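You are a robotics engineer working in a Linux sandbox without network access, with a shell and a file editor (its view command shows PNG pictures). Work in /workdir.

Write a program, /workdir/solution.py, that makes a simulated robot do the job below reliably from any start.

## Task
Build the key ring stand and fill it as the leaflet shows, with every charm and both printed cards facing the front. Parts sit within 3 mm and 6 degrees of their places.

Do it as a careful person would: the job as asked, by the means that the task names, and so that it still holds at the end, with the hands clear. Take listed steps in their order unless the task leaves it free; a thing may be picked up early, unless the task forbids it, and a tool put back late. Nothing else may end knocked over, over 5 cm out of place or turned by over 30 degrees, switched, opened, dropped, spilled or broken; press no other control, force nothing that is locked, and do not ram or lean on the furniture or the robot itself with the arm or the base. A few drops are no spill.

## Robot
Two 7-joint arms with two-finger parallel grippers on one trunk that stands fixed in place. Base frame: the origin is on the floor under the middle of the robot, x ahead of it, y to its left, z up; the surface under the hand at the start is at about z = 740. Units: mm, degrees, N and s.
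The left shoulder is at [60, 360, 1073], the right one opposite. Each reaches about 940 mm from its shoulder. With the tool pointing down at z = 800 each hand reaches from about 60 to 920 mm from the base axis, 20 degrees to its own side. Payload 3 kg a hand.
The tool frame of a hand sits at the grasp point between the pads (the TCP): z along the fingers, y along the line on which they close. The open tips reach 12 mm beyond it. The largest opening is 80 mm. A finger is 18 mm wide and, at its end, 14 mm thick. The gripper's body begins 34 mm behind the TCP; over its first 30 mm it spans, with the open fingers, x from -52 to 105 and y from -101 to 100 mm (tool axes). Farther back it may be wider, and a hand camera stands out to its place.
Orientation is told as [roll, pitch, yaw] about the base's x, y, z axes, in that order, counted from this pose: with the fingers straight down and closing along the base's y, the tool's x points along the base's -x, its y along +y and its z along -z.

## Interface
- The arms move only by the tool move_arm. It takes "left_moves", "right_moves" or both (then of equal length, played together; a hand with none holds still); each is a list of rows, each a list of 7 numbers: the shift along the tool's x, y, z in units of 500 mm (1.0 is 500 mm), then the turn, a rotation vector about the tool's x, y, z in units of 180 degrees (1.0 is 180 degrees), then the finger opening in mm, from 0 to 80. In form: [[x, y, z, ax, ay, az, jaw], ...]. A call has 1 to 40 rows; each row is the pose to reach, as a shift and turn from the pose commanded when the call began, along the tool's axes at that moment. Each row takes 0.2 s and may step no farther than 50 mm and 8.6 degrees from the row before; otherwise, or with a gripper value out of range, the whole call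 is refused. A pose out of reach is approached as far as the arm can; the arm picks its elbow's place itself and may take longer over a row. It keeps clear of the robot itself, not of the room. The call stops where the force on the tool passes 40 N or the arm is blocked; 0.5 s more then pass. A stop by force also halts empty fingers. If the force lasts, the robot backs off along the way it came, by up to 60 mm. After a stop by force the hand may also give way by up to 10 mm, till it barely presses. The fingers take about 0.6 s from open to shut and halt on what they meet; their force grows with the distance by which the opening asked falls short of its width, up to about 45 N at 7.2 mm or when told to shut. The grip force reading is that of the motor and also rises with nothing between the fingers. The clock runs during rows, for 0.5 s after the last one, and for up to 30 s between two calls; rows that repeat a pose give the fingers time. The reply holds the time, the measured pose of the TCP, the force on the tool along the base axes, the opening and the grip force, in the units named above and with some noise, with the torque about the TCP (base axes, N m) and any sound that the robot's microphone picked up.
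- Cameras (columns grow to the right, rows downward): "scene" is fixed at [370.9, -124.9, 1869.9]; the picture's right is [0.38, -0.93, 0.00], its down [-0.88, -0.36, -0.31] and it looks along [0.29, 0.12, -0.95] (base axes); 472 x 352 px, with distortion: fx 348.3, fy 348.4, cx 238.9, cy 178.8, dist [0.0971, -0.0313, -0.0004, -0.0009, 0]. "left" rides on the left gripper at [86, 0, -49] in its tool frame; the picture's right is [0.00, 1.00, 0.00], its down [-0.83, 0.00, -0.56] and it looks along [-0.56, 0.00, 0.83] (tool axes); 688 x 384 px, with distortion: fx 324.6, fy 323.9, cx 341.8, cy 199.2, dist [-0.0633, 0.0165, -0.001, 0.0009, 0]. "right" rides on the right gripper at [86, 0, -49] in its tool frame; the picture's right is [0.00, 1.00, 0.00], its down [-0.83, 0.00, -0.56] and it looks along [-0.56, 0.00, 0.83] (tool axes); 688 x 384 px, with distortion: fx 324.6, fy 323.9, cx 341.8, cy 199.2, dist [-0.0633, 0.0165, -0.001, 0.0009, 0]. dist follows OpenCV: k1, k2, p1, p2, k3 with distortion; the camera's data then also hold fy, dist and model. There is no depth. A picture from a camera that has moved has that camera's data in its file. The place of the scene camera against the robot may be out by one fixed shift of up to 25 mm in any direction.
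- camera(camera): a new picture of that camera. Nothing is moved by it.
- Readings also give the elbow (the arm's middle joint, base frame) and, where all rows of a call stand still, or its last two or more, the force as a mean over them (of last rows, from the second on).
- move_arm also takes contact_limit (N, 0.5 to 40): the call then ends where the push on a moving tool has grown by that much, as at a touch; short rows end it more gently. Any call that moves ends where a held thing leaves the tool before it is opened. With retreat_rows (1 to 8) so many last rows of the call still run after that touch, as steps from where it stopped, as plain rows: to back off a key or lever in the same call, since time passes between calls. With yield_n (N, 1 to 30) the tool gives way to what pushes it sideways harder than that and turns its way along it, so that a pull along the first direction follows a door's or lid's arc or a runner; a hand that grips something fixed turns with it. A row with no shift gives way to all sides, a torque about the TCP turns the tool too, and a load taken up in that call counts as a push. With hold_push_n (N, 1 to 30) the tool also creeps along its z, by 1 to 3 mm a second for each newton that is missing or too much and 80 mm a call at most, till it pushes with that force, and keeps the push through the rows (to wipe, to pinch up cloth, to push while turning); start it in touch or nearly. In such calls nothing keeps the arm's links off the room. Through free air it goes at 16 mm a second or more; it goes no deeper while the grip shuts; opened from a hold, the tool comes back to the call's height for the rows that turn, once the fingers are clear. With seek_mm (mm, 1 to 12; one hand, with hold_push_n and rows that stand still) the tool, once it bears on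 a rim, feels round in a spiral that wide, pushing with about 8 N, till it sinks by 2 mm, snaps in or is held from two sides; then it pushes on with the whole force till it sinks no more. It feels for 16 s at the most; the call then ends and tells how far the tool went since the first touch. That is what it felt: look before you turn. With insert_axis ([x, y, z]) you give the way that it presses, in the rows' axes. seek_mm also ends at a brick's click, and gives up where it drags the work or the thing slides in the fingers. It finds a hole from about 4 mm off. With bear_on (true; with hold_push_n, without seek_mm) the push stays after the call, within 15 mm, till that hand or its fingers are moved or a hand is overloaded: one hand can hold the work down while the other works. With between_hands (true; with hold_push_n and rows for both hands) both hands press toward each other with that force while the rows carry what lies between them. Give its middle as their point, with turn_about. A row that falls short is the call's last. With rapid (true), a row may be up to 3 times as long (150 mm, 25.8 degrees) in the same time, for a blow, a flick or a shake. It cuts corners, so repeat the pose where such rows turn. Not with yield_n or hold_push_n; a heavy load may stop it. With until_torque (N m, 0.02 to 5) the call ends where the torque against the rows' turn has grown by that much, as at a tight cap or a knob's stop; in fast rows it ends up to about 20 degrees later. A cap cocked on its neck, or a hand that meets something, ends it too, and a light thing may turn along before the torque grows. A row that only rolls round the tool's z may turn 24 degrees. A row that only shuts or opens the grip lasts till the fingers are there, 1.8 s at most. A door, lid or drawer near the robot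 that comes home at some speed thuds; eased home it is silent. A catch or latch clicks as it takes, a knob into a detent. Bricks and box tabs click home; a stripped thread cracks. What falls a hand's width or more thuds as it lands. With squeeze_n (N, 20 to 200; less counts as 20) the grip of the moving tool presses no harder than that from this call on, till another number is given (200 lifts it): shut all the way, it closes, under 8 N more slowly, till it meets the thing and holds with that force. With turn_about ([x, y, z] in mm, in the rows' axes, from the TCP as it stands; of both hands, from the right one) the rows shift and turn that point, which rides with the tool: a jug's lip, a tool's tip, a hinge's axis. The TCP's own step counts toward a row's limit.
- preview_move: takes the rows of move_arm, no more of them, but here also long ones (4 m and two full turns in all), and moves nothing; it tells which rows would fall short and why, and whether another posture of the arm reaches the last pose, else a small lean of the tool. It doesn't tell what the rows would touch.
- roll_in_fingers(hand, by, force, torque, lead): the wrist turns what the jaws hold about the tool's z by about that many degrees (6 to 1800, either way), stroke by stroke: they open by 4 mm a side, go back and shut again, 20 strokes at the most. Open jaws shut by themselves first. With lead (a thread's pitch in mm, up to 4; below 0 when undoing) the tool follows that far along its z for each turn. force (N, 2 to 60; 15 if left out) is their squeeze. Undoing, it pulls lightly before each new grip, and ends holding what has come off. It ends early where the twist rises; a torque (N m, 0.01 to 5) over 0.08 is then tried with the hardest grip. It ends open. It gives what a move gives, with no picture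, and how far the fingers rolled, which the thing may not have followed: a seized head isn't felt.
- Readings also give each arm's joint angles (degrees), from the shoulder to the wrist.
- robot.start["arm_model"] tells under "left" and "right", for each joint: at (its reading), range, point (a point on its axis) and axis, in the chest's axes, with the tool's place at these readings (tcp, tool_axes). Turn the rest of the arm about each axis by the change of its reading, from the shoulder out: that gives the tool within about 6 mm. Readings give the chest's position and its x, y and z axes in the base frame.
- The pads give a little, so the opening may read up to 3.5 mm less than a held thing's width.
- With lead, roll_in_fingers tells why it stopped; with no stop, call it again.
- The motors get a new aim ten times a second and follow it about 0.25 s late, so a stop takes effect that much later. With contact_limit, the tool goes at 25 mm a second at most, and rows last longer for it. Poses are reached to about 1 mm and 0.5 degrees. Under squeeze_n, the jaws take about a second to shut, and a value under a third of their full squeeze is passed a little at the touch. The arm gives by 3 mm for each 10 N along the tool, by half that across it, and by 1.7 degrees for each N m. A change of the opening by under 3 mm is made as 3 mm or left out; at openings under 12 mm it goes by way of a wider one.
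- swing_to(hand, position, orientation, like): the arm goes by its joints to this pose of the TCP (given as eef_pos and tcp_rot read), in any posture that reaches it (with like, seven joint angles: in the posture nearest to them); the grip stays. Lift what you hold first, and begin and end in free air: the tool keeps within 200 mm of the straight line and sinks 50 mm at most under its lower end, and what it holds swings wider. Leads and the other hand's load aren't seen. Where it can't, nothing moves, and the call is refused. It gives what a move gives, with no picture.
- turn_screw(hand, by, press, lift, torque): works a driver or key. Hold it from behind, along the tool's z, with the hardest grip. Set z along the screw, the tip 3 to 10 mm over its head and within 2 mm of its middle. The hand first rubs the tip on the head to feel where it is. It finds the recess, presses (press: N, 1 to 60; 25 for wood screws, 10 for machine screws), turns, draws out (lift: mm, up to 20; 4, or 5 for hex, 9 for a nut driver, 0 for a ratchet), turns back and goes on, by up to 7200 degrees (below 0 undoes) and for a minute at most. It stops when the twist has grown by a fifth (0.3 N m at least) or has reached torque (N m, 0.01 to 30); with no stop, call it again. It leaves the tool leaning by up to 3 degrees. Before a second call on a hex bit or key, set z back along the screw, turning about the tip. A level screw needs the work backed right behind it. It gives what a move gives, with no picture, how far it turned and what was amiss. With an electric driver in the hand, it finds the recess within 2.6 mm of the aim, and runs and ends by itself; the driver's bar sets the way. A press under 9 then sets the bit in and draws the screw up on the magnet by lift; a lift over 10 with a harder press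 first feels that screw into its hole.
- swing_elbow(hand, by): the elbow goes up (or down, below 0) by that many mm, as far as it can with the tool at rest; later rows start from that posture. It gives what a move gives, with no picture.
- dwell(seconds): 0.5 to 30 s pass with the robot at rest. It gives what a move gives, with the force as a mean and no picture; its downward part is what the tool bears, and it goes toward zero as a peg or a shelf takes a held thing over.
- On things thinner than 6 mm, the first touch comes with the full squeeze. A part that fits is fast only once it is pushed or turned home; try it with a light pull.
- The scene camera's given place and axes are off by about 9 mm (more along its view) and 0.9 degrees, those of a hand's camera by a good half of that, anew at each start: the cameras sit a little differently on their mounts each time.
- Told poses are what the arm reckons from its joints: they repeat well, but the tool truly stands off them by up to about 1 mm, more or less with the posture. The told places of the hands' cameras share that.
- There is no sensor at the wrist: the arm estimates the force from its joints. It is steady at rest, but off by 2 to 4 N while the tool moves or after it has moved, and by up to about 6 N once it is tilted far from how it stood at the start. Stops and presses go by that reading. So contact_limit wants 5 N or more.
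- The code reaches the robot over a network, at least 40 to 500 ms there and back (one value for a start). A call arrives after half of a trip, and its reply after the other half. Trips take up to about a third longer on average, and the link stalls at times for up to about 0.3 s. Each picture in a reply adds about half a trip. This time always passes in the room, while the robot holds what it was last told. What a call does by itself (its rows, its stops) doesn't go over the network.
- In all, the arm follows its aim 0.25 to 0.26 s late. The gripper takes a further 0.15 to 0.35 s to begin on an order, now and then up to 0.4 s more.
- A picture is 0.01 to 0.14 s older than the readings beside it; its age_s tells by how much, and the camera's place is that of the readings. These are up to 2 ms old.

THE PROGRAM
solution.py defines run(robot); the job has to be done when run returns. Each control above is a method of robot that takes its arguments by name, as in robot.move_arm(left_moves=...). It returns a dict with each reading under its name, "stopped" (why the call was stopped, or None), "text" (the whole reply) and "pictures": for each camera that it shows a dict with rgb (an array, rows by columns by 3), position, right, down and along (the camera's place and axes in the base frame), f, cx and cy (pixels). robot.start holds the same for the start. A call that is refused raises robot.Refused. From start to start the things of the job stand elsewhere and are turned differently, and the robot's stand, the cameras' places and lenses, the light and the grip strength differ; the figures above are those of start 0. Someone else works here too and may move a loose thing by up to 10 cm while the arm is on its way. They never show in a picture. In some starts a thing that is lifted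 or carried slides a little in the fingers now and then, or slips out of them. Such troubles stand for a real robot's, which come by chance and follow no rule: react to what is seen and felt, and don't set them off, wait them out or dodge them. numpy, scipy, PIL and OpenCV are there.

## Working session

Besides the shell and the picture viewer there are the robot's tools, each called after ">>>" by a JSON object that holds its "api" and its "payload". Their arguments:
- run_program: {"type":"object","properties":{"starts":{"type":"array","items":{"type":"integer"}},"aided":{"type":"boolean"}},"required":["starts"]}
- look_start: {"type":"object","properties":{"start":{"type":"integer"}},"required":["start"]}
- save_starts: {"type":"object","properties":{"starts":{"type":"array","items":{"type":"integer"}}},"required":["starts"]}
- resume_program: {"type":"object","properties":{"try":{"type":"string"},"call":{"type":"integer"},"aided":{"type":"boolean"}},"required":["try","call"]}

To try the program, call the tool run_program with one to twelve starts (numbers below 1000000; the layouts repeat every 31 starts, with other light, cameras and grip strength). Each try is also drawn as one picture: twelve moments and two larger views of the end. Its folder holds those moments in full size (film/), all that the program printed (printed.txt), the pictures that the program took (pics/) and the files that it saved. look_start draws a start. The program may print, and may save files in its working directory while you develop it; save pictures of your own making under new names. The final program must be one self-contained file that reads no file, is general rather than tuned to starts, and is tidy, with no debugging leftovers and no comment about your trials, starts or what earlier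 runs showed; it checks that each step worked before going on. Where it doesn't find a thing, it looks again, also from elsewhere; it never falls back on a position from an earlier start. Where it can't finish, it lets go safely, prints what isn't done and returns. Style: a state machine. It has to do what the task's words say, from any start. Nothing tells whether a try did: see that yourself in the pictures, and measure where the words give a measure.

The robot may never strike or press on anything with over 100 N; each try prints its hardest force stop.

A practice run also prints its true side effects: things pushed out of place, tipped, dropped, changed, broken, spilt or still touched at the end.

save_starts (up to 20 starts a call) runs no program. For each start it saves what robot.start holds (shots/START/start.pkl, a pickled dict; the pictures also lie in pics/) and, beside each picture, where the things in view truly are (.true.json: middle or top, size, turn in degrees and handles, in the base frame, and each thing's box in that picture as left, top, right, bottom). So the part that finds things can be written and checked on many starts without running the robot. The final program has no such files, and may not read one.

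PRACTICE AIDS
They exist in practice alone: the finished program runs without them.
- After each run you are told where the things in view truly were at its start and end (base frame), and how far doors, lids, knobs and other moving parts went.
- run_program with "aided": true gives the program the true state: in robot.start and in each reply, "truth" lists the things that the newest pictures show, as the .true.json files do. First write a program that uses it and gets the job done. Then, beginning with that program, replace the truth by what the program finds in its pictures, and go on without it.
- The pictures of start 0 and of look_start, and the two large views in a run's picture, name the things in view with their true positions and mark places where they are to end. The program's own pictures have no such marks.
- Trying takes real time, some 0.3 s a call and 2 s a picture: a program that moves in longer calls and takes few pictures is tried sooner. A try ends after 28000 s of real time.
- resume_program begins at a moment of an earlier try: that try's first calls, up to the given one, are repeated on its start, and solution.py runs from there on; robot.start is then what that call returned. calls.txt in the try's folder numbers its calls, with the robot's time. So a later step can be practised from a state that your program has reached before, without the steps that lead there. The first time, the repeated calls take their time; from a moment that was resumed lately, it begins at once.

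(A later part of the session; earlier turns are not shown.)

```bash
cd /workdir && cat src/g_job.py
```

```text
# --------------------------------------------------------------------------- the state machine

LOOSE = [3, 3, 0.7, 0.15, 0.15, 1.0]             # doubts: mm along and degrees about x, y, z
ON_AN_EDGE = [2, 3, 1, 0.5, 2, 1]
IN_SEAT = [0.8, 0.8, 0.5, 0.3, 0.5, 0.3]
ASKEW = [1.5, 1.5, 3, 2, 2, 1]
IN_FINGERS = [0.6, 0.3, 0.6, 0.15, 0.3, 0.15]
SLID = [4, 0.3, 4, 0.15, 3, 0.15]
CAMERA = [4, 4, 8, 0.5, 0.5, 0.5]
WELL_SEEN, IN_PLACE = 0.65, 0.78                 # share of the edges that a good fit meets from afar and near by
MOST_SETBACKS = 8
EMPTY = 0.25                                     # opening of shut fingers that hold nothing


class State(Enum):
    SURVEY = "survey"
    CHOOSE = "choose"
    TAKE = "take"
    DRAG = "drag"
    SET_IN = "set_in"
    CHECK = "check"
    SEARCH = "search"
    RECOVER = "recover"
    INSPECT = "inspect"
    FINISH = "finish"


def angle_between(first, second):
    return np.linalg.norm(to_vector(inv(first) @ second)[3:])


def tilt(matrix):
    return np.degrees(np.arccos(np.clip(matrix[2, 2], -1, 1)))


def resting_height(part):
    return BOARD_Z - min(low[2] for low, _ in part.shape.bulk)


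def distance_between(first, second):
    return np.linalg.norm((first - second)[:3, 3])


class Job:
    """Each state is a method that does one step and names the next state."""

    def __init__(self, robot):
        self.arms = self.left, self.right = Arm(robot, "left"), Arm(robot, "right")
        self.parts, self.stages, self.seats = [], [], []
        self.missing, self.just_found, self.failed = [], [], []
        self.rack_drawn = False
        self.base = self.rack = self.site = self.plan = None
        self.setbacks = 0

    def run(self):
        state = State.SURVEY
        while state is not None:
            try:
                state = getattr(self, state.value)()
            except Trouble as trouble:
                state = self.after_trouble(state, trouble)

    def after_trouble(self, state, trouble):
        print(f"{state.value}: {trouble}")
        self.setbacks += 1
        if state is State.FINISH:
            return None
        if self.setbacks > MOST_SETBACKS or state in (State.CHOOSE, State.INSPECT):
            return State.FINISH
        if state is State.SURVEY:
            return State.SURVEY
        arm = self.plan.arm
        if self.held_by(arm):
            return State.SET_IN if arm.gap > EMPTY else State.RECOVER
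        self.failed.append(self.plan.key)
        return State.CHOOSE

    # ---- getting about

    def travel(self, arm, goal, jaw=None):
        """Brings the arm to the goal, with the other one out of its way."""
        for other in self.arms:
            if other is not arm and distance_between(other.aim, other.rest) > 20:
                other.move(*plan_route(other, self.parts, other.rest, other.gap))
        holding = self.held_by(arm) is not None
        arm.move(*plan_route(arm, self.parts, goal, arm.gap if holding else max(arm.gap, jaw or 0)), jaw=jaw)

    def held_by(self, arm):
        return next((part for part in self.parts if part.carrier is arm.grasp), None)

    def family(self, part):
        return [other for other in self.parts if other.rides_on(part)]

    # ---- measuring

    def add(self, *arguments, **named):
        self.parts.append(Part(*arguments, **named))
        return self.parts[-1]

    def measure(self, picture, root):
        """Fits a loose thing and what stands on it anew; tells whether it is still about where it was."""
        before = root.local
        if root.shape is RAIL and tilt(before) > 4:
            doubt = ON_AN_EDGE
        else:
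            doubt, root.local = LOOSE, pose(*before[:2, 3], resting_height(root), yaw=heading(before))
        fit([picture], self.parts, {root: doubt})
        enough = IN_PLACE - (0.15 if root in self.just_found else 0)
        self.just_found = []
        if support([picture], self.parts, self.family(root), play=1.0) >= enough:
            return True
        root.local = before
        self.missing = [part for part in self.loose() if part.shape is root.shape]
        return False

    def loose(self):
        """The things on the board that are still needed."""
        return [part for part in self.parts
                if part.carrier is None and (part.shape in (BASE, RAIL) or len(self.family(part)) > 1)]

    def refit(self, picture, part, near, far):
        """Fits a part that has some play; it counts as far from where it was only if that is plain to see."""
        before, results = part.local, []
        seen = self.family(part) if part.shape is None else [part]
        for doubt, search, favour in ((near, False, 0), (far, True, -0.15)):
            part.local = before
            fit([picture], self.parts, {part: doubt}, search=search)
            results.append((support([picture], self.parts, seen) + favour, part.local))
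        quality, part.local = max(results, key=lambda result: result[0])
        return quality

    def seen_pose(self, picture, part):
        """Where one picture shows a part that stands in a seat, and how well."""
        nominal = part.local
        quality = self.refit(picture, part, IN_SEAT, ASKEW)
        seen, part.local = part.pose, nominal
        return seen, quality

    def locate(self, pictures, part, region, last_known=False):
        """Searches the region for a missing thing, perhaps at its last place first; tells whether it was found."""
        others = [other.pose for other in self.parts if other.shape is part.shape and other not in self.missing]
        before = part.local

        def free(place):
            return not any((np.abs((inv(other) @ place)[:2, 3]) < (20, 200)).all() for other in others)

        def trials():
            if last_known:
                yield pose(*before[:2, 3], resting_height(part), yaw=heading(before)), IN_PLACE
            for guess in candidates(pictures, PATTERNS[part.shape], region, 5):
                yield guess, WELL_SEEN

        for guess, enough in trials():
            if free(guess) and settle(pictures, self.parts, part, guess) >= enough and free(part.pose):
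                self.missing.remove(part)
                return True
        part.local = before
        return False

    # ---- states

    def survey(self):
        """Looks over the table, calibrates both cameras on the kit, and finds every part."""
        pictures = {arm: [] for arm in self.arms}
        shift = (0, 35, -35)[self.setbacks % 3]
        for x, aside, z, yaw in ((540, 270, 1040, 0), (690, 175, 1010, 50), (690, 175, 1010, -20),
                                 (690, 175, 1010, -90), (690, 175, 1010, -160)):
            paths = {}
            for arm in self.arms:
                goal, arm.jaw = tool(x + shift, aside * arm.sign - 25, z - shift / 2, yaw=yaw * arm.sign), 14
                paths[arm] = arm.path((goal, FAST)) + [goal]
            drive(paths)
            for arm in self.arms:
                pictures[arm].append(arm.look())
        self.parts = []
        self.base = self.add("base", BASE, np.eye(4))
        guess = candidates(sum(pictures.values(), []), PATTERNS[BASE], TABLE, 1)[0]
        for arm in self.arms:
            self.base.local = guess
            fit(pictures[arm], self.parts, {self.base: [4, 4, 0.3, 0.05, 0.05, 1.5]}, CAMERA)
        if settle(pictures[self.right], self.parts, self.base, self.base.local) < WELL_SEEN:
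            raise Trouble("the base is not to be seen")
        self.find_kit(pictures)
        for arm in self.arms:
            roots = {part: LOOSE for part in self.parts if part.carrier is None and part.shape is not RAIL}
            fit(pictures[arm], self.parts, roots, CAMERA, search=False)
        self.tell_colours(pictures[self.left])
        self.left.wall = self.rack.pose[1, 3] + RACK_TO_WALL
        self.stages = leaflet(self.base)
        self.seats = sum(self.stages, [])
        return State.CHOOSE

    def find_kit(self, pictures):
        holder = self.add("parts holder", HOLDER, np.eye(4))
        for y in (90, 20):
            self.add("side", SIDE, pose(0, y), holder)
        self.add("post", POST, pose(0, -60, yaw=90), holder)
        self.rack = self.add("card rack", RACK, np.eye(4))
        cards = [("sign", SIGN, 0), ("price card", PRICE_CARD, 0)] + 12 * [("key ring", KEY_RING, CARD_LEAN)]
        for (name, shape, lean), (x, y, _) in zip(cards, RACK_SLOTS):
            self.add(name, shape, pose(x, y, 2), self.rack, lean)
        self.missing = [holder, self.rack, *(self.add("rail", RAIL, np.eye(4)) for _ in STEPS)]
        for part in list(self.missing):
            order = self.arms if part is self.rack else self.arms[::-1]
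            if not any(self.locate(pictures[arm], part, TABLE) for arm in order):
                raise Trouble(f"the {part.name} is not to be seen")

    def tell_colours(self, pictures):
        """Names each key ring after the colour of its card; there are three of each."""
        rings = [part for part in self.parts if part.shape is KEY_RING]
        colours = [face_colour(pictures, self.parts, ring) for ring in rings]
        if any(colour is None for colour in colours):
            raise Trouble("not every key ring is to be seen")
        names = [name for name in CARD_COLOURS for _ in STEPS]
        misfit = np.linalg.norm(np.array(colours)[:, None] - [CARD_COLOURS[name] for name in names], axis=2)
        for ring, index in zip(rings, linear_sum_assignment(misfit ** 2)[1]):
            ring.name = names[index]

    def due(self):
        """The empty seats of the first stage that has any."""
        empty = ([seat for seat in stage if seat.part is None] for stage in self.stages)
        return next(filter(None, empty), [])

    def choose(self):
        """Picks the next errand."""
        due = self.due()
        if not due:
            return State.INSPECT
        self.plan = self.plan_for_base() if len(self.family(self.base)) == 2 else None
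        for name in dict.fromkeys(seat.wants for seat in due):
            self.plan = self.plan or self.plan_for([seat for seat in due if seat.wants == name])
        self.plan = self.plan or self.plan_for_base() or self.plan_for_rack(due[0])
        if self.plan is None:
            raise Trouble(f"no way to put in the {due[0].label}")
        return State.TAKE

    def plan_for_base(self):
        """With a side or a rail for a handle, the base is turned to face the robot and drawn near."""
        handles = [part for part in self.family(self.base) if part.shape in (SIDE, RAIL)]
        if self.site is None:
            self.site = building_site(self.base, self.rack, self.parts, self.left)
        if abs(heading(self.base.pose)) < 2.5 and np.linalg.norm(self.base.pose[:2, 3] - self.site) < 6:
            return None
        return plan_drag(self.arms, self.parts, handles, ways_to_site(self.base, self.parts, self.site))

    def offered_for(self, seat):
        """The parts that could go into a seat; one that waits in the stand for a new grip comes first."""
        seated = [other.part for other in self.seats]
        offered = [part for part in self.parts if part.name == seat.wants and part not in seated]
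        return [part for part in offered if part.root is self.base] or offered

    def plan_for(self, seats):
        offered, halfway = self.offered_for(seats[0]), seats[0].by_way_of
        plan = plan_transfer(self.arms, self.parts, offered, seats, self.failed)
        if plan is None and halfway is not None and offered[0].root is not self.base:
            plan = plan_transfer(self.arms, self.parts, offered, [halfway], self.failed)
        return plan

    def plan_for_rack(self, seat):
        """A rack with a card that is out of reach is drawn a little nearer by a card in its middle."""
        if self.rack_drawn or self.offered_for(seat)[0].root is not self.rack:
            return None
        self.rack_drawn = True
        x, y = self.rack.pose[:2, 3]
        yaw = heading(self.rack.pose)
        cards = sorted(self.family(self.rack)[1:], key=lambda card: abs(card.local[1, 3]) + card.local[0, 3] / 10)
        return plan_drag(self.arms, self.parts, cards[:2], [level_way((x, y, yaw), (x - 35, y, yaw))])

    def take(self):
        """Looks at the part from close by, grips it and, unless it is a handle, lifts it out."""
        plan = self.plan
        arm, part, handling = plan.arm, plan.part, plan.handling
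        planned = plan.taking
        self.travel(arm, backed_off(planned, 30), jaw=plan.opening)
        picture = arm.look()
        if not self.measure(picture, part.root):
            return State.SEARCH
        if distance_between(plan.taking, planned) > 5 or angle_between(plan.taking, planned) > 3:
            return State.CHOOSE
        target = plan.taking
        firm = part if part.shape in (SIDE, POST, RAIL) else part.carrier
        if firm.carrier is not None:
            target = self.seen_pose(picture, firm)[0] @ inv(firm.pose) @ target
        arm.move((backed_off(target, 20), CAREFUL), (target, SLOW))
        arm.move(jaw=0)
        if not -2.0 < arm.gap - handling.thickness < 0.7 or arm.gap < EMPTY:
            arm.move(jaw=plan.opening)
            arm.move((backed_off(target, 30), CAREFUL))
            raise Trouble(f"the fingers did not close on the {part.name}")
        if plan.drag:
            return State.DRAG
        local = inv(plan.grip)
        local[[0, 2], 3] += (inv(arm.pose) @ target)[[0, 2], 3]
        arm.grasp.local = np.eye(4)
        part.put(local, arm.grasp)
        arm.move((raised(target, SEAT_DEPTH + HOVER), SLOW))
        return State.SET_IN

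    def drag(self):
        """Slides a carrier over the board by the part that stands in it, unless that pries the fingers open."""
        arm, carrier, way = self.plan.arm, self.plan.part.root, self.plan.drag
        hold, gap = inv(carrier.pose) @ arm.aim, arm.gap
        for first in range(0, len(way), 7):
            places = way[first:first + 7]
            drive({arm: [place @ hold for place in places]})
            carrier.local = places[-1]
            if arm.gap > gap + 1.2:
                break
        self.let_go(arm)
        if self.measure(arm.look(), carrier):
            return State.CHOOSE
        self.missing = self.loose()
        return State.SEARCH

    def let_go(self, arm):
        arm.move(jaw=self.plan.opening)
        arm.move((backed_off(arm.aim, 30), CAREFUL))

    def set_in(self):
        """Carries the held part over its seat, measures both, feels the part in and lets it go."""
        arm, part, seat = self.plan.arm, self.plan.part, self.plan.seat
        self.travel(arm, raised(seat.pose @ inv(arm.grasp.local @ part.local), seat.depth + HOVER))
        picture = arm.look()
        before = seat.pose
        if not self.measure(picture, self.base):
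            return State.SEARCH
        if distance_between(seat.pose, before) > 5:
            return State.SET_IN
        host, target = seat.host.part, seat.pose
        if host is not self.base:
            target = self.seen_pose(picture, host)[0] @ seat.local
        self.refit(picture, arm.grasp, IN_FINGERS, SLID)
        if not self.feel_in(arm, target @ inv(arm.grasp.local @ part.local), seat):
            raise Trouble(f"the {seat.label} does not go in")
        part.put(seat.local, host, CARD_LEAN if part.shape is KEY_RING else 0)
        self.let_go(arm)
        return State.CHECK

    def feel_in(self, arm, goal, seat):
        """Lowers the part a little past the rim, circles there until it sinks, and pushes it home."""
        def height():
            return arm.pose[2, 3] - goal[2, 3]

        lag = (arm.pose - arm.aim)[:2, 3]
        arm.move((raised(pose(*-lag) @ goal, seat.depth + 2.5), SLOW))
        aim = pose(*-(lag + (arm.pose - arm.aim)[:2, 3]) / 2) @ goal
        pressing = raised(aim, seat.depth - 5.5)
        arm.move((pressing, CREEP))
        for radius in self.plan.handling.circles:
            if height() > seat.depth - 3.8:
                drive({arm: [pose(yaw=angle) @ pose(radius) @ pose(yaw=-angle) @ pressing
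                             for angle in range(0, 361, 45)] + [pressing]})
        if height() <= seat.depth - 3.8:
            for push in (2.5, 6) if not seat.drop else (-seat.drop,):
                arm.move((raised(aim, -push), CREEP))
                if height() < 2:
                    break
            if height() < max(seat.drop + 2, seat.depth / 2):
                arm.move((raised(aim, height() - 0.3), SLOW))
                return True
        arm.move((raised(aim, seat.depth + HOVER), SLOW))
        return False

    def check(self):
        """Makes sure from a picture that the part sits in its seat."""
        arm, part, seat = self.plan.arm, self.plan.part, self.plan.seat
        picture = arm.look()
        self.measure(picture, self.base)
        found, quality = self.seen_pose(picture, part)
        if any(seat is due for due in self.due()):
            seat.part = part
            print(f"{seat.label} is in")
        return State.CHOOSE

    def search(self):
        """Looks for things that are no longer where they were, first near those places, then all over."""
        pictures, sought = [], list(self.missing)
        holding = self.plan.arm if self.held_by(self.plan.arm) else None
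        for attempt, (back, aside, yaw) in enumerate(((50, 0, 0), (0, 60, -90), (120, 120, -45), (120, -120, 0))):
            seen_from = []
            for x, y in sorted((part.pose[:2, 3] for part in self.missing), key=lambda place: place[1]):
                if all(abs(y - other) > 150 for other in seen_from):
                    seen_from.append(y)
                    arm = holding or (self.left if y > -100 else self.right)
                    view = tool(x - back, y + aside * arm.sign, 1080 if holding else 1030, yaw=yaw * arm.sign)
                    self.travel(arm, arm.within_reach(view))
                    pictures.append(arm.look())
            for part in list(self.missing):
                near = np.clip(part.pose[:2, 3] + [[-130], [130]], *TABLE)
                self.locate(pictures, part, near if attempt < 2 else TABLE, last_known=True)
            if not self.missing:
                self.just_found = sought
                return State.SET_IN if holding else State.CHOOSE
        raise Trouble(f"the {self.missing[0].name} is not to be found")

    def recover(self):
        arm, part = self.plan.arm, self.plan.part
        x, y = arm.pose[:2, 3]
        self.parts.remove(part)
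        for yaw in (0, -90):
            self.travel(arm, arm.within_reach(tool(x - 40, y, 1030, yaw=yaw * arm.sign)), jaw=14)
            arm.look()
        print("LOST", part.name)
        if part.shape in (SIDE, POST, RAIL):
            return State.FINISH
        self.due()[0].part = part
        return State.CHOOSE

    def inspect(self):
        self.travel(self.left, self.base.pose @ tool(-170, 0, 230, pitch=-25))
        picture = self.left.look()
        self.measure(picture, self.base)
        for seat in self.seats:
            if seat.part in self.parts:
                found, quality = self.seen_pose(picture, seat.part)
                print("INSPECT", seat.label, to_vector(inv(seat.part.pose) @ found).round(1), round(quality, 2))
        return State.FINISH

    def finish(self):
        for arm in self.arms:
            arm.move(*plan_route(arm, self.parts, arm.rest, arm.gap))
        undone = [seat.label for seat in self.seats if seat.part is None]
        print("not done: " + ", ".join(undone) if undone or not self.seats else "the stand is built and filled")


def run(robot):
    Job(robot).run()
```

```bash
cd /workdir && cat src/c_vision.py src/d_search.py
```

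```text
# -------------------------------------------------------------------------------------- vision

def told_pose(data):
    """The pose of a camera as the robot tells it."""
    matrix = pose(*data["position"])
    axes = np.array([data["right"], data["down"], data["along"]], float).T
    matrix[:3, :3] = Rotation.from_matrix(axes).as_matrix()
    return matrix


class Picture:
    """A picture of a hand camera, placed by the arm's own readings and the camera's fitted mount."""

    def __init__(self, data, arm):
        self.arm, self.gap, self.hand = arm, arm.gap, arm.pose
        self.rgb = data["rgb"].astype(np.float32)
        self.focal = np.array([data["f"], data.get("fy", data["f"])])
        self.centre = np.array([data["cx"], data["cy"]])
        self.distortion = data.get("dist", np.zeros(5))
        smooth = cv2.GaussianBlur(self.rgb, (0, 0), 0.6)
        self.slopes = [cv2.Sobel(smooth, cv2.CV_32F, *order, scale=1 / 8) for order in ((1, 0), (0, 1))]

    @property
    def camera(self):
        return self.hand @ self.arm.mount

    def project(self, points):
        """Pixel places of points, and whether they lie in the picture."""
        local = apply(inv(self.camera), points)
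        depth = np.maximum(local[..., 2], 1.0)
        x, y = np.clip(local[..., 0] / depth, -3, 3), np.clip(local[..., 1] / depth, -3, 3)
        k1, k2, p1, p2, k3 = self.distortion
        r = x * x + y * y
        radial = 1 + r * (k1 + r * (k2 + r * k3))
        bent = np.stack([x * radial + 2 * p1 * x * y + p2 * (r + 2 * x * x),
                         y * radial + 2 * p2 * x * y + p1 * (r + 2 * y * y)], -1)
        pixels = bent * self.focal + self.centre
        size = np.array(self.rgb.shape[1::-1])
        return pixels, (local[..., 2] > 10) & ((pixels > 3) & (pixels < size - 4)).all(-1) & (r < 2)

    def fingers(self):
        return self.hand, [corners + [[-1.5], [1.5]] for corners in hand_boxes(self.gap)[:6]]

    def occluders(self, parts):
        return Solids([self.fingers()] + [(part.pose, part.shape.bulk) for part in parts])


def sample(image, pixels, method=cv2.INTER_LINEAR):
    pixels = pixels.astype(np.float32)
    return cv2.remap(image, pixels[..., 0], pixels[..., 1], method, borderMode=cv2.BORDER_REPLICATE)


class Edges:
    """The edge points of one part that a picture should show, and how they move in it."""

    def __init__(self, picture, part, occluders):
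        self.picture, self.part = picture, part
        shape, frame, eye = part.shape, part.pose, picture.camera[:3, 3]
        sight = apply(inv(frame), eye) - shape.points
        scale = picture.focal[0] / np.linalg.norm(sight, axis=1)
        facing = np.einsum("nfk,nk->nf", shape.normals, unit(sight))
        wide_faces = (facing * shape.widths * scale[:, None] > 2.5).all(1)
        outline = (facing > 0).sum(1) == 1
        sideways = np.abs((unit(sight) * shape.along).sum(1)) < 0.96
        points = apply(frame, shape.points)
        keep = np.flatnonzero((outline | wide_faces) & sideways & picture.project(points)[1])
        keep = keep[~occluders.hide(apply(frame, shape.lookouts[keep]), eye)]
        self.points, self.strand = points[keep], shape.strand[keep]
        self.trust = 2 / (1 + np.bincount(self.strand, minlength=1)[self.strand] / 8)   # one edge's points err alike
        self.pixels = picture.project(self.points)[0]
        motion = np.stack([picture.project(self.points + 0.01 * axis)[0] - self.pixels for axis in np.eye(3)], -1)
        self.tangent = unit(np.einsum("nik,nk->ni", motion, shape.along[keep] @ frame[:3, :3].T))
        self.normal = self.tangent[:, ::-1] * [1, -1]
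        self.gradient = np.einsum("ni,nik->nk", self.normal, motion) / 0.01

    def jacobian(self, frame):
        """Pixels across the edge for each mm and degree of motion in the given frame."""
        turning = np.radians(np.cross(self.points - frame[:3, 3], self.gradient))
        return np.c_[self.gradient @ frame[:3, :3], turning @ frame[:3, :3]]

    def strength(self, offsets):
        """How strong a like-directed edge is at these offsets across each point, from 0 to 1."""
        if not len(self.points):
            return np.zeros((0, len(offsets)))
        pixels = self.pixels[:, None] + offsets[:, None] * self.normal[:, None]
        du, dv = (sample(slope, pixels, cv2.INTER_CUBIC) for slope in self.picture.slopes)
        across, along = (np.linalg.norm(du * way[:, None, :1] + dv * way[:, None, 1:], axis=2)
                         for way in (self.normal, self.tangent))
        contrast = np.maximum(np.sqrt(np.maximum(across ** 2 - 2 * along ** 2, 0)) - 1.0, 0)
        return contrast / (contrast + 8.0)


def nearest_peaks(strength, offsets, expected, window):
    """For each point the offset and strength of the best edge near the expected offset."""
    before, here, after = strength[:, :-2], strength[:, 1:-1], strength[:, 2:]
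    merit = np.where((here > before) & (here >= after), here, 0)
    merit = merit * np.exp(-0.5 * ((offsets[1:-1] - expected[:, None]) / window) ** 2)
    rows, best = np.arange(len(strength)), merit.argmax(1)
    a, b, c = before[rows, best], here[rows, best], after[rows, best]
    between = np.clip(0.5 * (a - c) / np.minimum(a - 2 * b + c, -1e-9), -0.5, 0.5)
    found = merit[rows, best] > 0.02
    return offsets[1 + best] + between * (offsets[1] - offsets[0]), np.where(found, b, 0)


def best_step(jacobian, strength, offsets):
    """Searches the whole range of doubt (one unit per unknown) for the step that meets most edges."""
    random = np.random.default_rng(0)
    rows = random.permutation(len(jacobian))[:700]
    jacobian, strength = jacobian[rows], strength[rows]
    mean, spread = np.zeros(jacobian.shape[1]), np.eye(jacobian.shape[1])
    for blur in (4, 3, 3, 2, 2, 1, 1):
        steps = random.multivariate_normal(mean, spread, 1200)
        columns = np.rint((steps @ jacobian.T - offsets[0]) / (offsets[1] - offsets[0])).astype(int)
        met = gaussian_filter1d(strength, blur, axis=1)[np.arange(len(rows)), columns.clip(0, len(offsets) - 1)]
        elite = steps[np.argsort(0.2 * (steps ** 2).sum(1) - met.sum(1))[:30]]
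        mean, spread = elite.mean(0), 2 * np.cov(elite.T) + 1e-4 * np.eye(len(mean))
    return elite[0]


def fit(pictures, parts, doubts, camera_doubt=None, search=True):
    """Moves parts, each with all that rides on it, until their edges lie on those of the pictures.

    doubts maps each free part to the likely error of its pose along and about its own axes. With
    camera_doubt the mount of the pictures' camera is fitted along with them.
    """
    arm, free = pictures[0].arm, list(doubts)
    priors = [part.local for part in free] + [arm.mount]
    scale = np.concatenate([*doubts.values(), np.zeros(6) if camera_doubt is None else camera_doubt])
    total = np.zeros(len(scale))
    for searching in ([True] if search else []) + [False, False]:
        found, blocks = [], []
        for picture in pictures:
            occluders = picture.occluders(parts)
            for part in parts:
                if any(part.rides_on(mover) for mover in free):
                    edges = Edges(picture, part, occluders)
                    found.append(edges)
                    blocks.append(np.hstack([edges.jacobian(mover.pose) * part.rides_on(mover) for mover in free]
                                            + [-edges.jacobian(picture.camera)]))
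        jacobian = np.vstack(blocks) * scale
        if len(jacobian) < 6:
            return
        reach = np.clip(3 * np.percentile(np.linalg.norm(jacobian, axis=1), 90), 6, 45) if searching else 6
        offsets = np.arange(-reach, reach, 0.5)
        strength = np.vstack([edges.strength(offsets) for edges in found])
        trust = np.concatenate([edges.trust for edges in found])
        step = best_step(jacobian, strength * trust[:, None], offsets) if searching else np.zeros(len(scale))
        for window in (2.0, 1.5, 1.0, 1.0):
            measured, weight = nearest_peaks(strength, offsets, jacobian @ step, window)
            weight = trust * weight / (1 + (2 * (measured - jacobian @ step) / window) ** 2)
            normal = jacobian.T @ (jacobian * weight[:, None]) + np.eye(len(scale))
            step = np.linalg.solve(normal, jacobian.T @ (weight * measured) - total)
        total += step
        *locals_, arm.mount = (prior @ from_vector(change)
                               for prior, change in zip(priors, (total * scale).reshape(-1, 6)))
        for part, local in zip(free, locals_):
            part.local = local


def support(pictures, parts, wanted, play=0.0, fewest=10):
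    """The share of the wanted parts' visible edge points that have an edge on them, give or take play mm."""
    offsets, hits = np.arange(-7, 7.1, 0.5), []
    for picture in pictures:
        occluders = picture.occluders(parts)
        for part in wanted:
            edges = Edges(picture, part, occluders)
            window = np.hypot(1, play * np.linalg.norm(edges.gradient, axis=1))
            measured, weight = nearest_peaks(edges.strength(offsets), offsets, 0 * window, window[:, None])
            hits.extend((np.abs(measured) < window) & (weight > 0.15))
    return float(np.mean(hits)) if len(hits) >= fewest else 0.0


# ------------------------------------------------------------------- finding things on the table

TABLE = np.array([[490.0, -560.0], [900.0, 520.0]])     # where the middle of a thing may lie


def ramp(values, start, end):
    return np.clip((values - start) / (end - start), 0, 1)


def local_contrast(brightness, width, full):
    level = np.log(brightness + 10)
    return np.tanh((level - cv2.GaussianBlur(level, (0, 0), width)) / full)


def light_wood(red, green, blue):
    return local_contrast(red + green, 6, 0.15)


def white(red, green, blue):
    return np.maximum(local_contrast(blue, 30, 0.6), 0) * ramp(blue / red, 0.62, 0.75)


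def teal(red, green, blue):
    return ramp(red / green, 0.78, 0.62) * ramp(blue / green, 0.6, 0.75) * ramp(blue / green, 1.3, 1.15)


def card_colour(red, green, blue):
    return np.max([ramp(green / red, 0.55, 0.42), ramp(blue / red, 1.3, 1.55),
                   ramp(blue / green, 0.42, 0.3) * ramp(green / red, 0.7, 0.76)], axis=0)


def grid_probes(weight, xs, ys, zs):
    return np.array([(*point, weight) for point in itertools.product(xs, ys, zs)])


@dataclass
class Pattern:
    """What a thing looks like: a colour measure, and weighted points at which to read it."""
    measure: callable
    probes: np.ndarray
    height: float
    yaws: np.ndarray
    room: tuple = (15, 15)      # no second find this near to the first, along its x and y


def base_pattern():
    """The top is lighter than its holes and than what lies around it."""
    on_top = np.flatnonzero(BASE.normals[:, :, 2].max(1) > 0)[::4]
    points, outward = BASE.points[on_top], BASE.normals[on_top].sum(1) * [1, 1, 0]
    beside = np.where(BASE.widths[on_top, :1] == ENDLESS, 1.5, 3.0)
    probes = [np.c_[points - 3 * outward, np.ones(len(points))], np.c_[points + beside * outward, -np.ones(len(points))]]
    return Pattern(light_wood, np.vstack(probes), DECK_Z, np.arange(-90, 90, 2.0))


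def rail_pattern():
    ys = np.arange(-115, 116, 10.0)
    probes = [grid_probes(1, (-9, 9), ys, [-8]), grid_probes(-0.7, (-25, 25), ys, [-8]),
              grid_probes(-1, (-9, 9), (-136, -128, 128, 136), [-8])]
    return Pattern(white, np.vstack(probes), BOARD_Z + 24, np.arange(-90, 90, 2.0), room=(22, 200))


def holder_pattern():
    xs, ys = np.arange(-64, 65, 8.0), (90, 20)
    probes = [grid_probes(1, xs, ys, [8]), grid_probes(1, xs[xs > -20], ys, [34]), grid_probes(2, xs[xs > 28], ys, [62]),
              grid_probes(-0.5, xs, (110, 55, 0), [8]), grid_probes(-2, xs[xs < -28], ys, [62])]
    return Pattern(teal, np.vstack(probes), DECK_Z, np.arange(-180, 180, 4.0))


def rack_pattern():
    xs, ys, heights = np.array(RACK_ROWS[:3]) - 2, np.add.outer(RACK_COLUMNS, (-17, 17)).ravel(), (12, 32, 48)
    probes = [grid_probes(1, xs, ys, heights), grid_probes(-1, xs - 20, ys, [32]), grid_probes(-1, xs + 20, ys, [32]),
              grid_probes(-2, xs, (-135, -64, 0, 64, 135), [48])]
    return Pattern(card_colour, np.vstack(probes), BOARD_Z + 19, np.arange(-45, 46, 3.0))


PATTERNS = {BASE: base_pattern(), RAIL: rail_pattern(), HOLDER: holder_pattern(), RACK: rack_pattern()}


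def plan_view(pictures, images, xs, ys, z):
    """The mean of the images, each drawn onto the level plane at height z."""
    points = np.stack([*np.meshgrid(xs, ys, indexing="ij"), np.full((len(xs), len(ys)), z)], -1)
    total, count = 0.0, 0.5
    for picture, image in zip(pictures, images):
        pixels, inside = picture.project(points)
        tips = picture.project(apply(picture.hand, np.array([[9.0, 0, 13]])))[0][0]
        inside &= pixels[..., 1] < tips[1]
        total, count = total + sample(image, pixels) * inside, count + inside
    return (total / count).astype(np.float32)


def candidates(pictures, pattern, region, count):
    """The level poses within the region at which the pictures best show the pattern."""
    cell = 2.5
    rim = int(np.linalg.norm(pattern.probes[:, :2], axis=1).max() / cell) + 2
    xs, ys = (np.arange(low - rim * cell, high + rim * cell, cell) for low, high in region.T)
    images = [pattern.measure(*np.moveaxis(cv2.GaussianBlur(p.rgb, (0, 0), 0.8) + 3, 2, 0)) for p in pictures]
    layers = {z: plan_view(pictures, images, xs, ys, pattern.height + z) for z in set(pattern.probes[:, 2])}
    size = len(xs) - 2 * rim, len(ys) - 2 * rim
    best, best_yaw = np.full(size, -np.inf), np.zeros(size)
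    for yaw in pattern.yaws:
        score = np.zeros(size, np.float32)
        cells = np.rint(apply(pose(yaw=yaw), pattern.probes[:, :3])[:, :2] / cell).astype(int) + rim
        for (i, j), (z, weight) in zip(cells, pattern.probes[:, 2:]):
            score += float(weight) * layers[z][i:i + size[0], j:j + size[1]]
        best_yaw[score > best] = yaw
        best = np.maximum(best, score)
    places = np.stack([*np.meshgrid(xs[rim:-rim], ys[rim:-rim], indexing="ij"), np.zeros(size)], -1)
    found = []
    for _ in range(count):
        peak = np.unravel_index(best.argmax(), size)
        found.append(pose(*places[peak][:2], pattern.height, yaw=best_yaw[peak]))
        best[(np.abs(apply(inv(found[-1]), places)[..., :2]) < pattern.room).all(-1)] = -np.inf
    return found


def settle(pictures, parts, part, guess):
    """Fits a loose part from a rough guess, and returns how well the pictures bear it out.

    The search cannot tell a base from one turned round, or a flat rail from one rolled on an edge.
    """
    family = [other for other in parts if other.rides_on(part)]
    doubt = [4, 4, 3, 0.8, 8, 1.5] if part.shape is RAIL else [6, 6, 0.7, 0.15, 0.15, 1.5]
    results = []
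    for roll in (0, -20, 20) if part.shape is RAIL else (0,):
        part.local = guess @ pose(z=-12 - abs(roll) / 7, pitch=roll) @ pose(z=12)
        fit(pictures, parts, {part: doubt})
        for turn in (0, 180) if part.shape is BASE else (0,):
            part.local = part.local @ pose(yaw=turn)
            results.append((support(pictures, parts, family, fewest=100), part.local))
    quality, part.local = max(results, key=lambda result: result[0])
    return quality


def face_colour(pictures, parts, part):
    """The colour of the bare card of a key ring, as shares of red, green and blue."""
    spots = grid_probes(0, (-1.2, 1.2), (-18, -14, 14, 18), np.arange(8, 43, 5.0))[:, :3]
    seen = []
    for picture in pictures:
        eye = picture.camera[:3, 3]
        sight = unit(apply(inv(part.pose), eye) - spots)
        points = apply(part.pose, spots)
        pixels, inside = picture.project(points)
        clear = inside & (sight[:, 0] * np.sign(spots[:, 0]) > 0.15) & ~picture.occluders(parts).hide(points, eye)
        seen.extend(sample(picture.rgb, pixels[None])[0, clear])
    return np.median(seen / (np.sum(seen, axis=1, keepdims=True) + 1), axis=0) if len(seen) >= 8 else None
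```

```bash
cd /workdir && cat mk.py brief.py ed.py rp.py ik.py t15.py; ls; ls runs
```

```text
"""mk.py [final] | [stop N] [resume RUNDIR CALL] [hook FILE]"""
import sys,glob,pickle,base64
src=''.join(open(f).read() for f in sorted(glob.glob('/workdir/src/[a-y]_*.py')))
a=sys.argv[1:]
if 'final' not in a:
    cfg=''
    if 'stop' in a: cfg+=f"_STOP_AFTER = {a[a.index('stop')+1]}\n"
    if 'hook' in a: cfg+=open(a[a.index('hook')+1]).read()+'\n'
    if 'resume' in a:
        d,c=a[a.index('resume')+1:][:2];L=pickle.load(open(d+'/log.pkl','rb'))
        print('snapshots at',list(L['snaps']))
        st=dict(L['log'][0][2]);st['pictures']={k:{kk:vv for kk,vv in v.items() if kk!='rgb'} for k,v in st['pictures'].items()}
        cfg+='_RESUME = %r\n'%base64.b64encode(pickle.dumps(dict(start=st,snap=L['snaps'][int(c)],call=int(c)))).decode()
    src+=open('/workdir/dev_tail.py').read().replace('#CONFIG\n',cfg)
open('/workdir/solution.py','w').write(src)
"""brief.py RUNDIR...: one line per errand"""
import sys,re
for d in sys.argv[1:]:
    print('==',d);cur=None;t=0
    def flush():
        if cur: print(cur)
    state=None
    for l in open(d+'/printed.txt'):
        l=l.rstrip();s=re.sub(r'\s+',' ',l).strip().replace('[ ','[').replace(' ]',']')
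        m=re.match(r'#(\d+) (\d+)s (\w+) (\w+) n(\d+)',s)
        if s.startswith('PLAN'): flush();cur=re.sub(r'key ring in row ','r',s[5:].split(' [')[0])+f' {t}s';n=0;fits=[]
        elif m:
            t=int(m[2])
            if cur and state=='[set_in]' and m[5]=='10' and abs(float(re.search(r'e \[(.*?)\]',s)[1].split()[2]))>=0 and fits: cur+=' o'
            if cur and ('stopped' in s or 'ound' in s or 'reach' in s): cur+=' !!'+s[s.index('gap'):][:110]
        elif s.startswith('['):
            state=s;fits=[]
            if s not in('[take]','[set_in]','[check]','[choose]') and cur: cur+=' '+s
        elif s.startswith('fit'): last=s;fits.append(s)
        elif s.startswith('support') and cur and fits:
            v=[float(x) for x in re.search(r'\[(.*)\]',last)[1].split()];q=float(s.split()[-1])
            if last.startswith('fit grasp'):
                k=sum(f.startswith('fit grasp') for f in fits)
                if k%2: q0=q;cur+=f' G{q:.2f}'
                elif q>q0+.1: cur+=f' SLID{q:.2f}({v[0]:.1f},{v[2]:.1f},{v[4]:.1f})'
            elif len(fits)==1: cur+=f' {state[1]}{q:.2f}'+(f'(d{(v[0]**2+v[1]**2)**.5:.0f})' if abs(v[0])+abs(v[1])>4.5 else '')
        elif not s.startswith('#') and not s.endswith(' is in') and not s.startswith('support'):
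            if cur: cur+=' | '+s[:150]
            else: print(s[:200])
    flush()
def sub(f,a,b,n=1):
    f='/workdir/src/'+f if not f.startswith('/') else f
    s=open(f).read();assert s.count(a)>=1,(f,a);open(f,'w').write(s.replace(a,b) if n==0 else s.replace(a,b,n))
def between(f,a,b,new):
    f='/workdir/src/'+f;s=open(f).read();i=s.index(a);j=s.index(b,i);open(f,'w').write(s[:i]+new+s[j:])
# offline replay of a logged run with the current sources
from devlib import *
def load(d): return pickle.load(open(d+'/log.pkl','rb'))
exec(open('/workdir/dev_tail.py').read().split('_fit, _support = fit')[0].replace("globals().items()","list(globals().items())"))
class Dummy:
    def __init__(s,start): s.start=start
def job_at(L,call):
    job=Job(Dummy(L['log'][0][2]));_restore(job,L['snaps'][call]);return job
def reply(L,call): return L['log'][call-L['offset']][2]
def picture(L,job,call):
    side=L['log'][call-L['offset']][1]['camera'];arm=job.left if side=='left' else job.right
    for c in range(call,L['offset'],-1):
        if L['log'][c-L['offset']][0]!='camera': arm.read(reply(L,c));break
    return Picture(reply(L,call)['pictures'][side],arm)
def resurvey(L):
    """survey with the current sources from the logged pictures"""
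    class Rep:
        def __init__(s): s.start=L['log'][0][2];s.i=0
        def __getattr__(s,name):
            def f(**k):
                while True:
                    s.i+=1;n,a,r=L['log'][s.i]
                    if n==name: return r
            return f
    job=Job(Rep());job.survey();return job
def gam(im,g=.7): return (255*(im/255.)**g).astype(np.uint8)
def both(p,parts,s,crop=None,only=None):
    a=overlay(p,parts,s=s,crop=crop,only=only);r=overlay(p,parts,s=s,crop=crop,only=[Part('',SIDE,pose(z=1e5))])
    return gam(np.hstack([r,a]) if a.shape[1]<=900 else np.vstack([r,a]))
import numpy as np, pickle
from scipy.spatial.transform import Rotation as Rot
from scipy.optimize import least_squares
R0=np.diag([-1.,1.,-1.])
def rpy(r,p,y): return Rot.from_euler('xyz',[r,p,y],degrees=True).as_matrix()@R0
D=pickle.load(open('/workdir/shots/0/start.pkl','rb'))
def fk(side,q):
    m=D['arm_model'][side];R=np.eye(3);t=np.array([0,0,1073.]);P=[]
    for a,p,q0,qi in zip(m['axis'],m['point'],m['at'],q):
        p=np.array(p);a=np.array(a)/np.linalg.norm(a);P.append(R@p+t)
        Ri=Rot.from_rotvec(a*(qi-q0),degrees=True).as_matrix();t=t+R@(p-Ri@p);R=R@Ri
    return R@m['tcp']+t,R@np.array(m['tool_axes']).T,np.array(P)
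def ik(side,p,R,q0,fix=None):
    m=D['arm_model'][side];lo,hi=np.array(m['range']).T
    def f(q):
        t,Rq,P=fk(side,q);r=[*(t-p),*(Rot.from_matrix(R.T@Rq).as_rotvec(degrees=True)*5),*((q-q0)*.002)]
        if fix: r.append(q[fix[0]]-fix[1])
        return r
    o=least_squares(f,np.clip(q0,lo+1,hi-1),bounds=(lo,hi));return o.x,np.linalg.norm(o.fun[:6])
if __name__=='__main__':
    np.set_printoptions(precision=0,suppress=True,linewidth=160)
    print(fk('left',[51.2,85.2,-44.5,26.3,-14.1,113.9,116.5])[0])
    for name,e,q7 in (('top',[0,68,90],100),('below',[0,-68,-90],-70)):
      for p in ([670,25,876],[718,25,924],[670,130,876],[670,-20,876]):
        print(name,p)
        for j3 in (-60,-40,-20,0,20,40):
            q,err=ik('left',np.array(p,float),rpy(*e),np.array([0,30,j3,100,60,90,q7.__float__()]),fix=(2,j3))
            print('  ',j3,q,'err %.1f'%err,'elbow',fk('left',q)[2][3],'wrist',fk('left',q)[2][4])
# dry run of all plans from the true layouts
from t6 import *
def layout(st):
    T=truth(st);D=pickle.load(open(f'shots/{st}/start.pkl','rb'));job=Job(Replay([D]))
    dx=50 if st in(3,8,13,17,18,25) else 0;dy=50 if st in(5,13,18,24) else -50 if st in(3,8,12,19) else 0
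    b=[t for t in T if 'stand base' in t['name']][0]
    job.base=job.add('base',BASE,pose(*b['centre'][:2],DECK_Z,yaw=b['yaw']+90))
    h=job.add('parts holder',HOLDER,pose(795+dx,-320+dy,DECK_Z))
    for y in(90,20): job.add('side',SIDE,pose(0,y),h)
    job.add('post',POST,pose(0,-60,yaw=90),h)
    job.rack=job.add('card rack',RACK,pose(702.5+dx,270+dy,768))
    names=['sign','price card']+[dict(b='blue',w='white',y='yellow',r='red')[c] for c in 'bwyrrywbwbry']
    for n,s,(x,y,_) in zip(names,[SIGN,PRICE_CARD]+12*[KEY_RING],RACK_SLOTS): job.add(n,s,pose(x,y,2),job.rack,CARD_LEAN if s is KEY_RING else 0)
    R=[t for t in T if 'rail' in t['name']]
    if len(R)!=3: print('rails seen',len(R))
    for t in R: job.add('rail',RAIL,pose(*t['centre'][:2],773,yaw=t['yaw']+90))
    for k in range(len(R),3): job.add('rail',RAIL,pose(686-57*(k-len(R))+dx,-325+dy,773))
    job.left.wall=job.rack.pose[1,3]+RACK_TO_WALL
    job.stages=leaflet(job.base);job.seats=sum(job.stages,[]);return job
if __name__=='__main__':
    for st in map(int,sys.argv[1:]):
        print(st);dry(layout(st),len(sys.argv)==2)
brief.py
calL.npy
calR.npy
dev1.py
dev_tail.py
dev_tail_survey.py
devlib.py
e1.py
e2.py
e3.py
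e4.py
ed.py
head.py
hook1.py
ik.py
lib.py
mk.py
pics
replay.py
rp.py
runs
shots
show.sh
solution.py
src
start0
t1.py
t10.py
t11.py
t12.py
t13.py
t14.py
t15.py
t2.py
t3.py
t4.py
t5.py
t6.py
t7.py
t8.py
t9.py
v
002_start1
005_start1
006_start1
007_start15
008_start15
009_start15
009_start23
010_start9
011_start0
011_start1
011_start13
011_start16
011_start19
011_start21
011_start28
011_start5
012_start0
013_start0
014_start0
015_start0
016_start0
017_start0
018_start1
018_start13
018_start5
019_start13
019_start15
019_start26
019_start8
```

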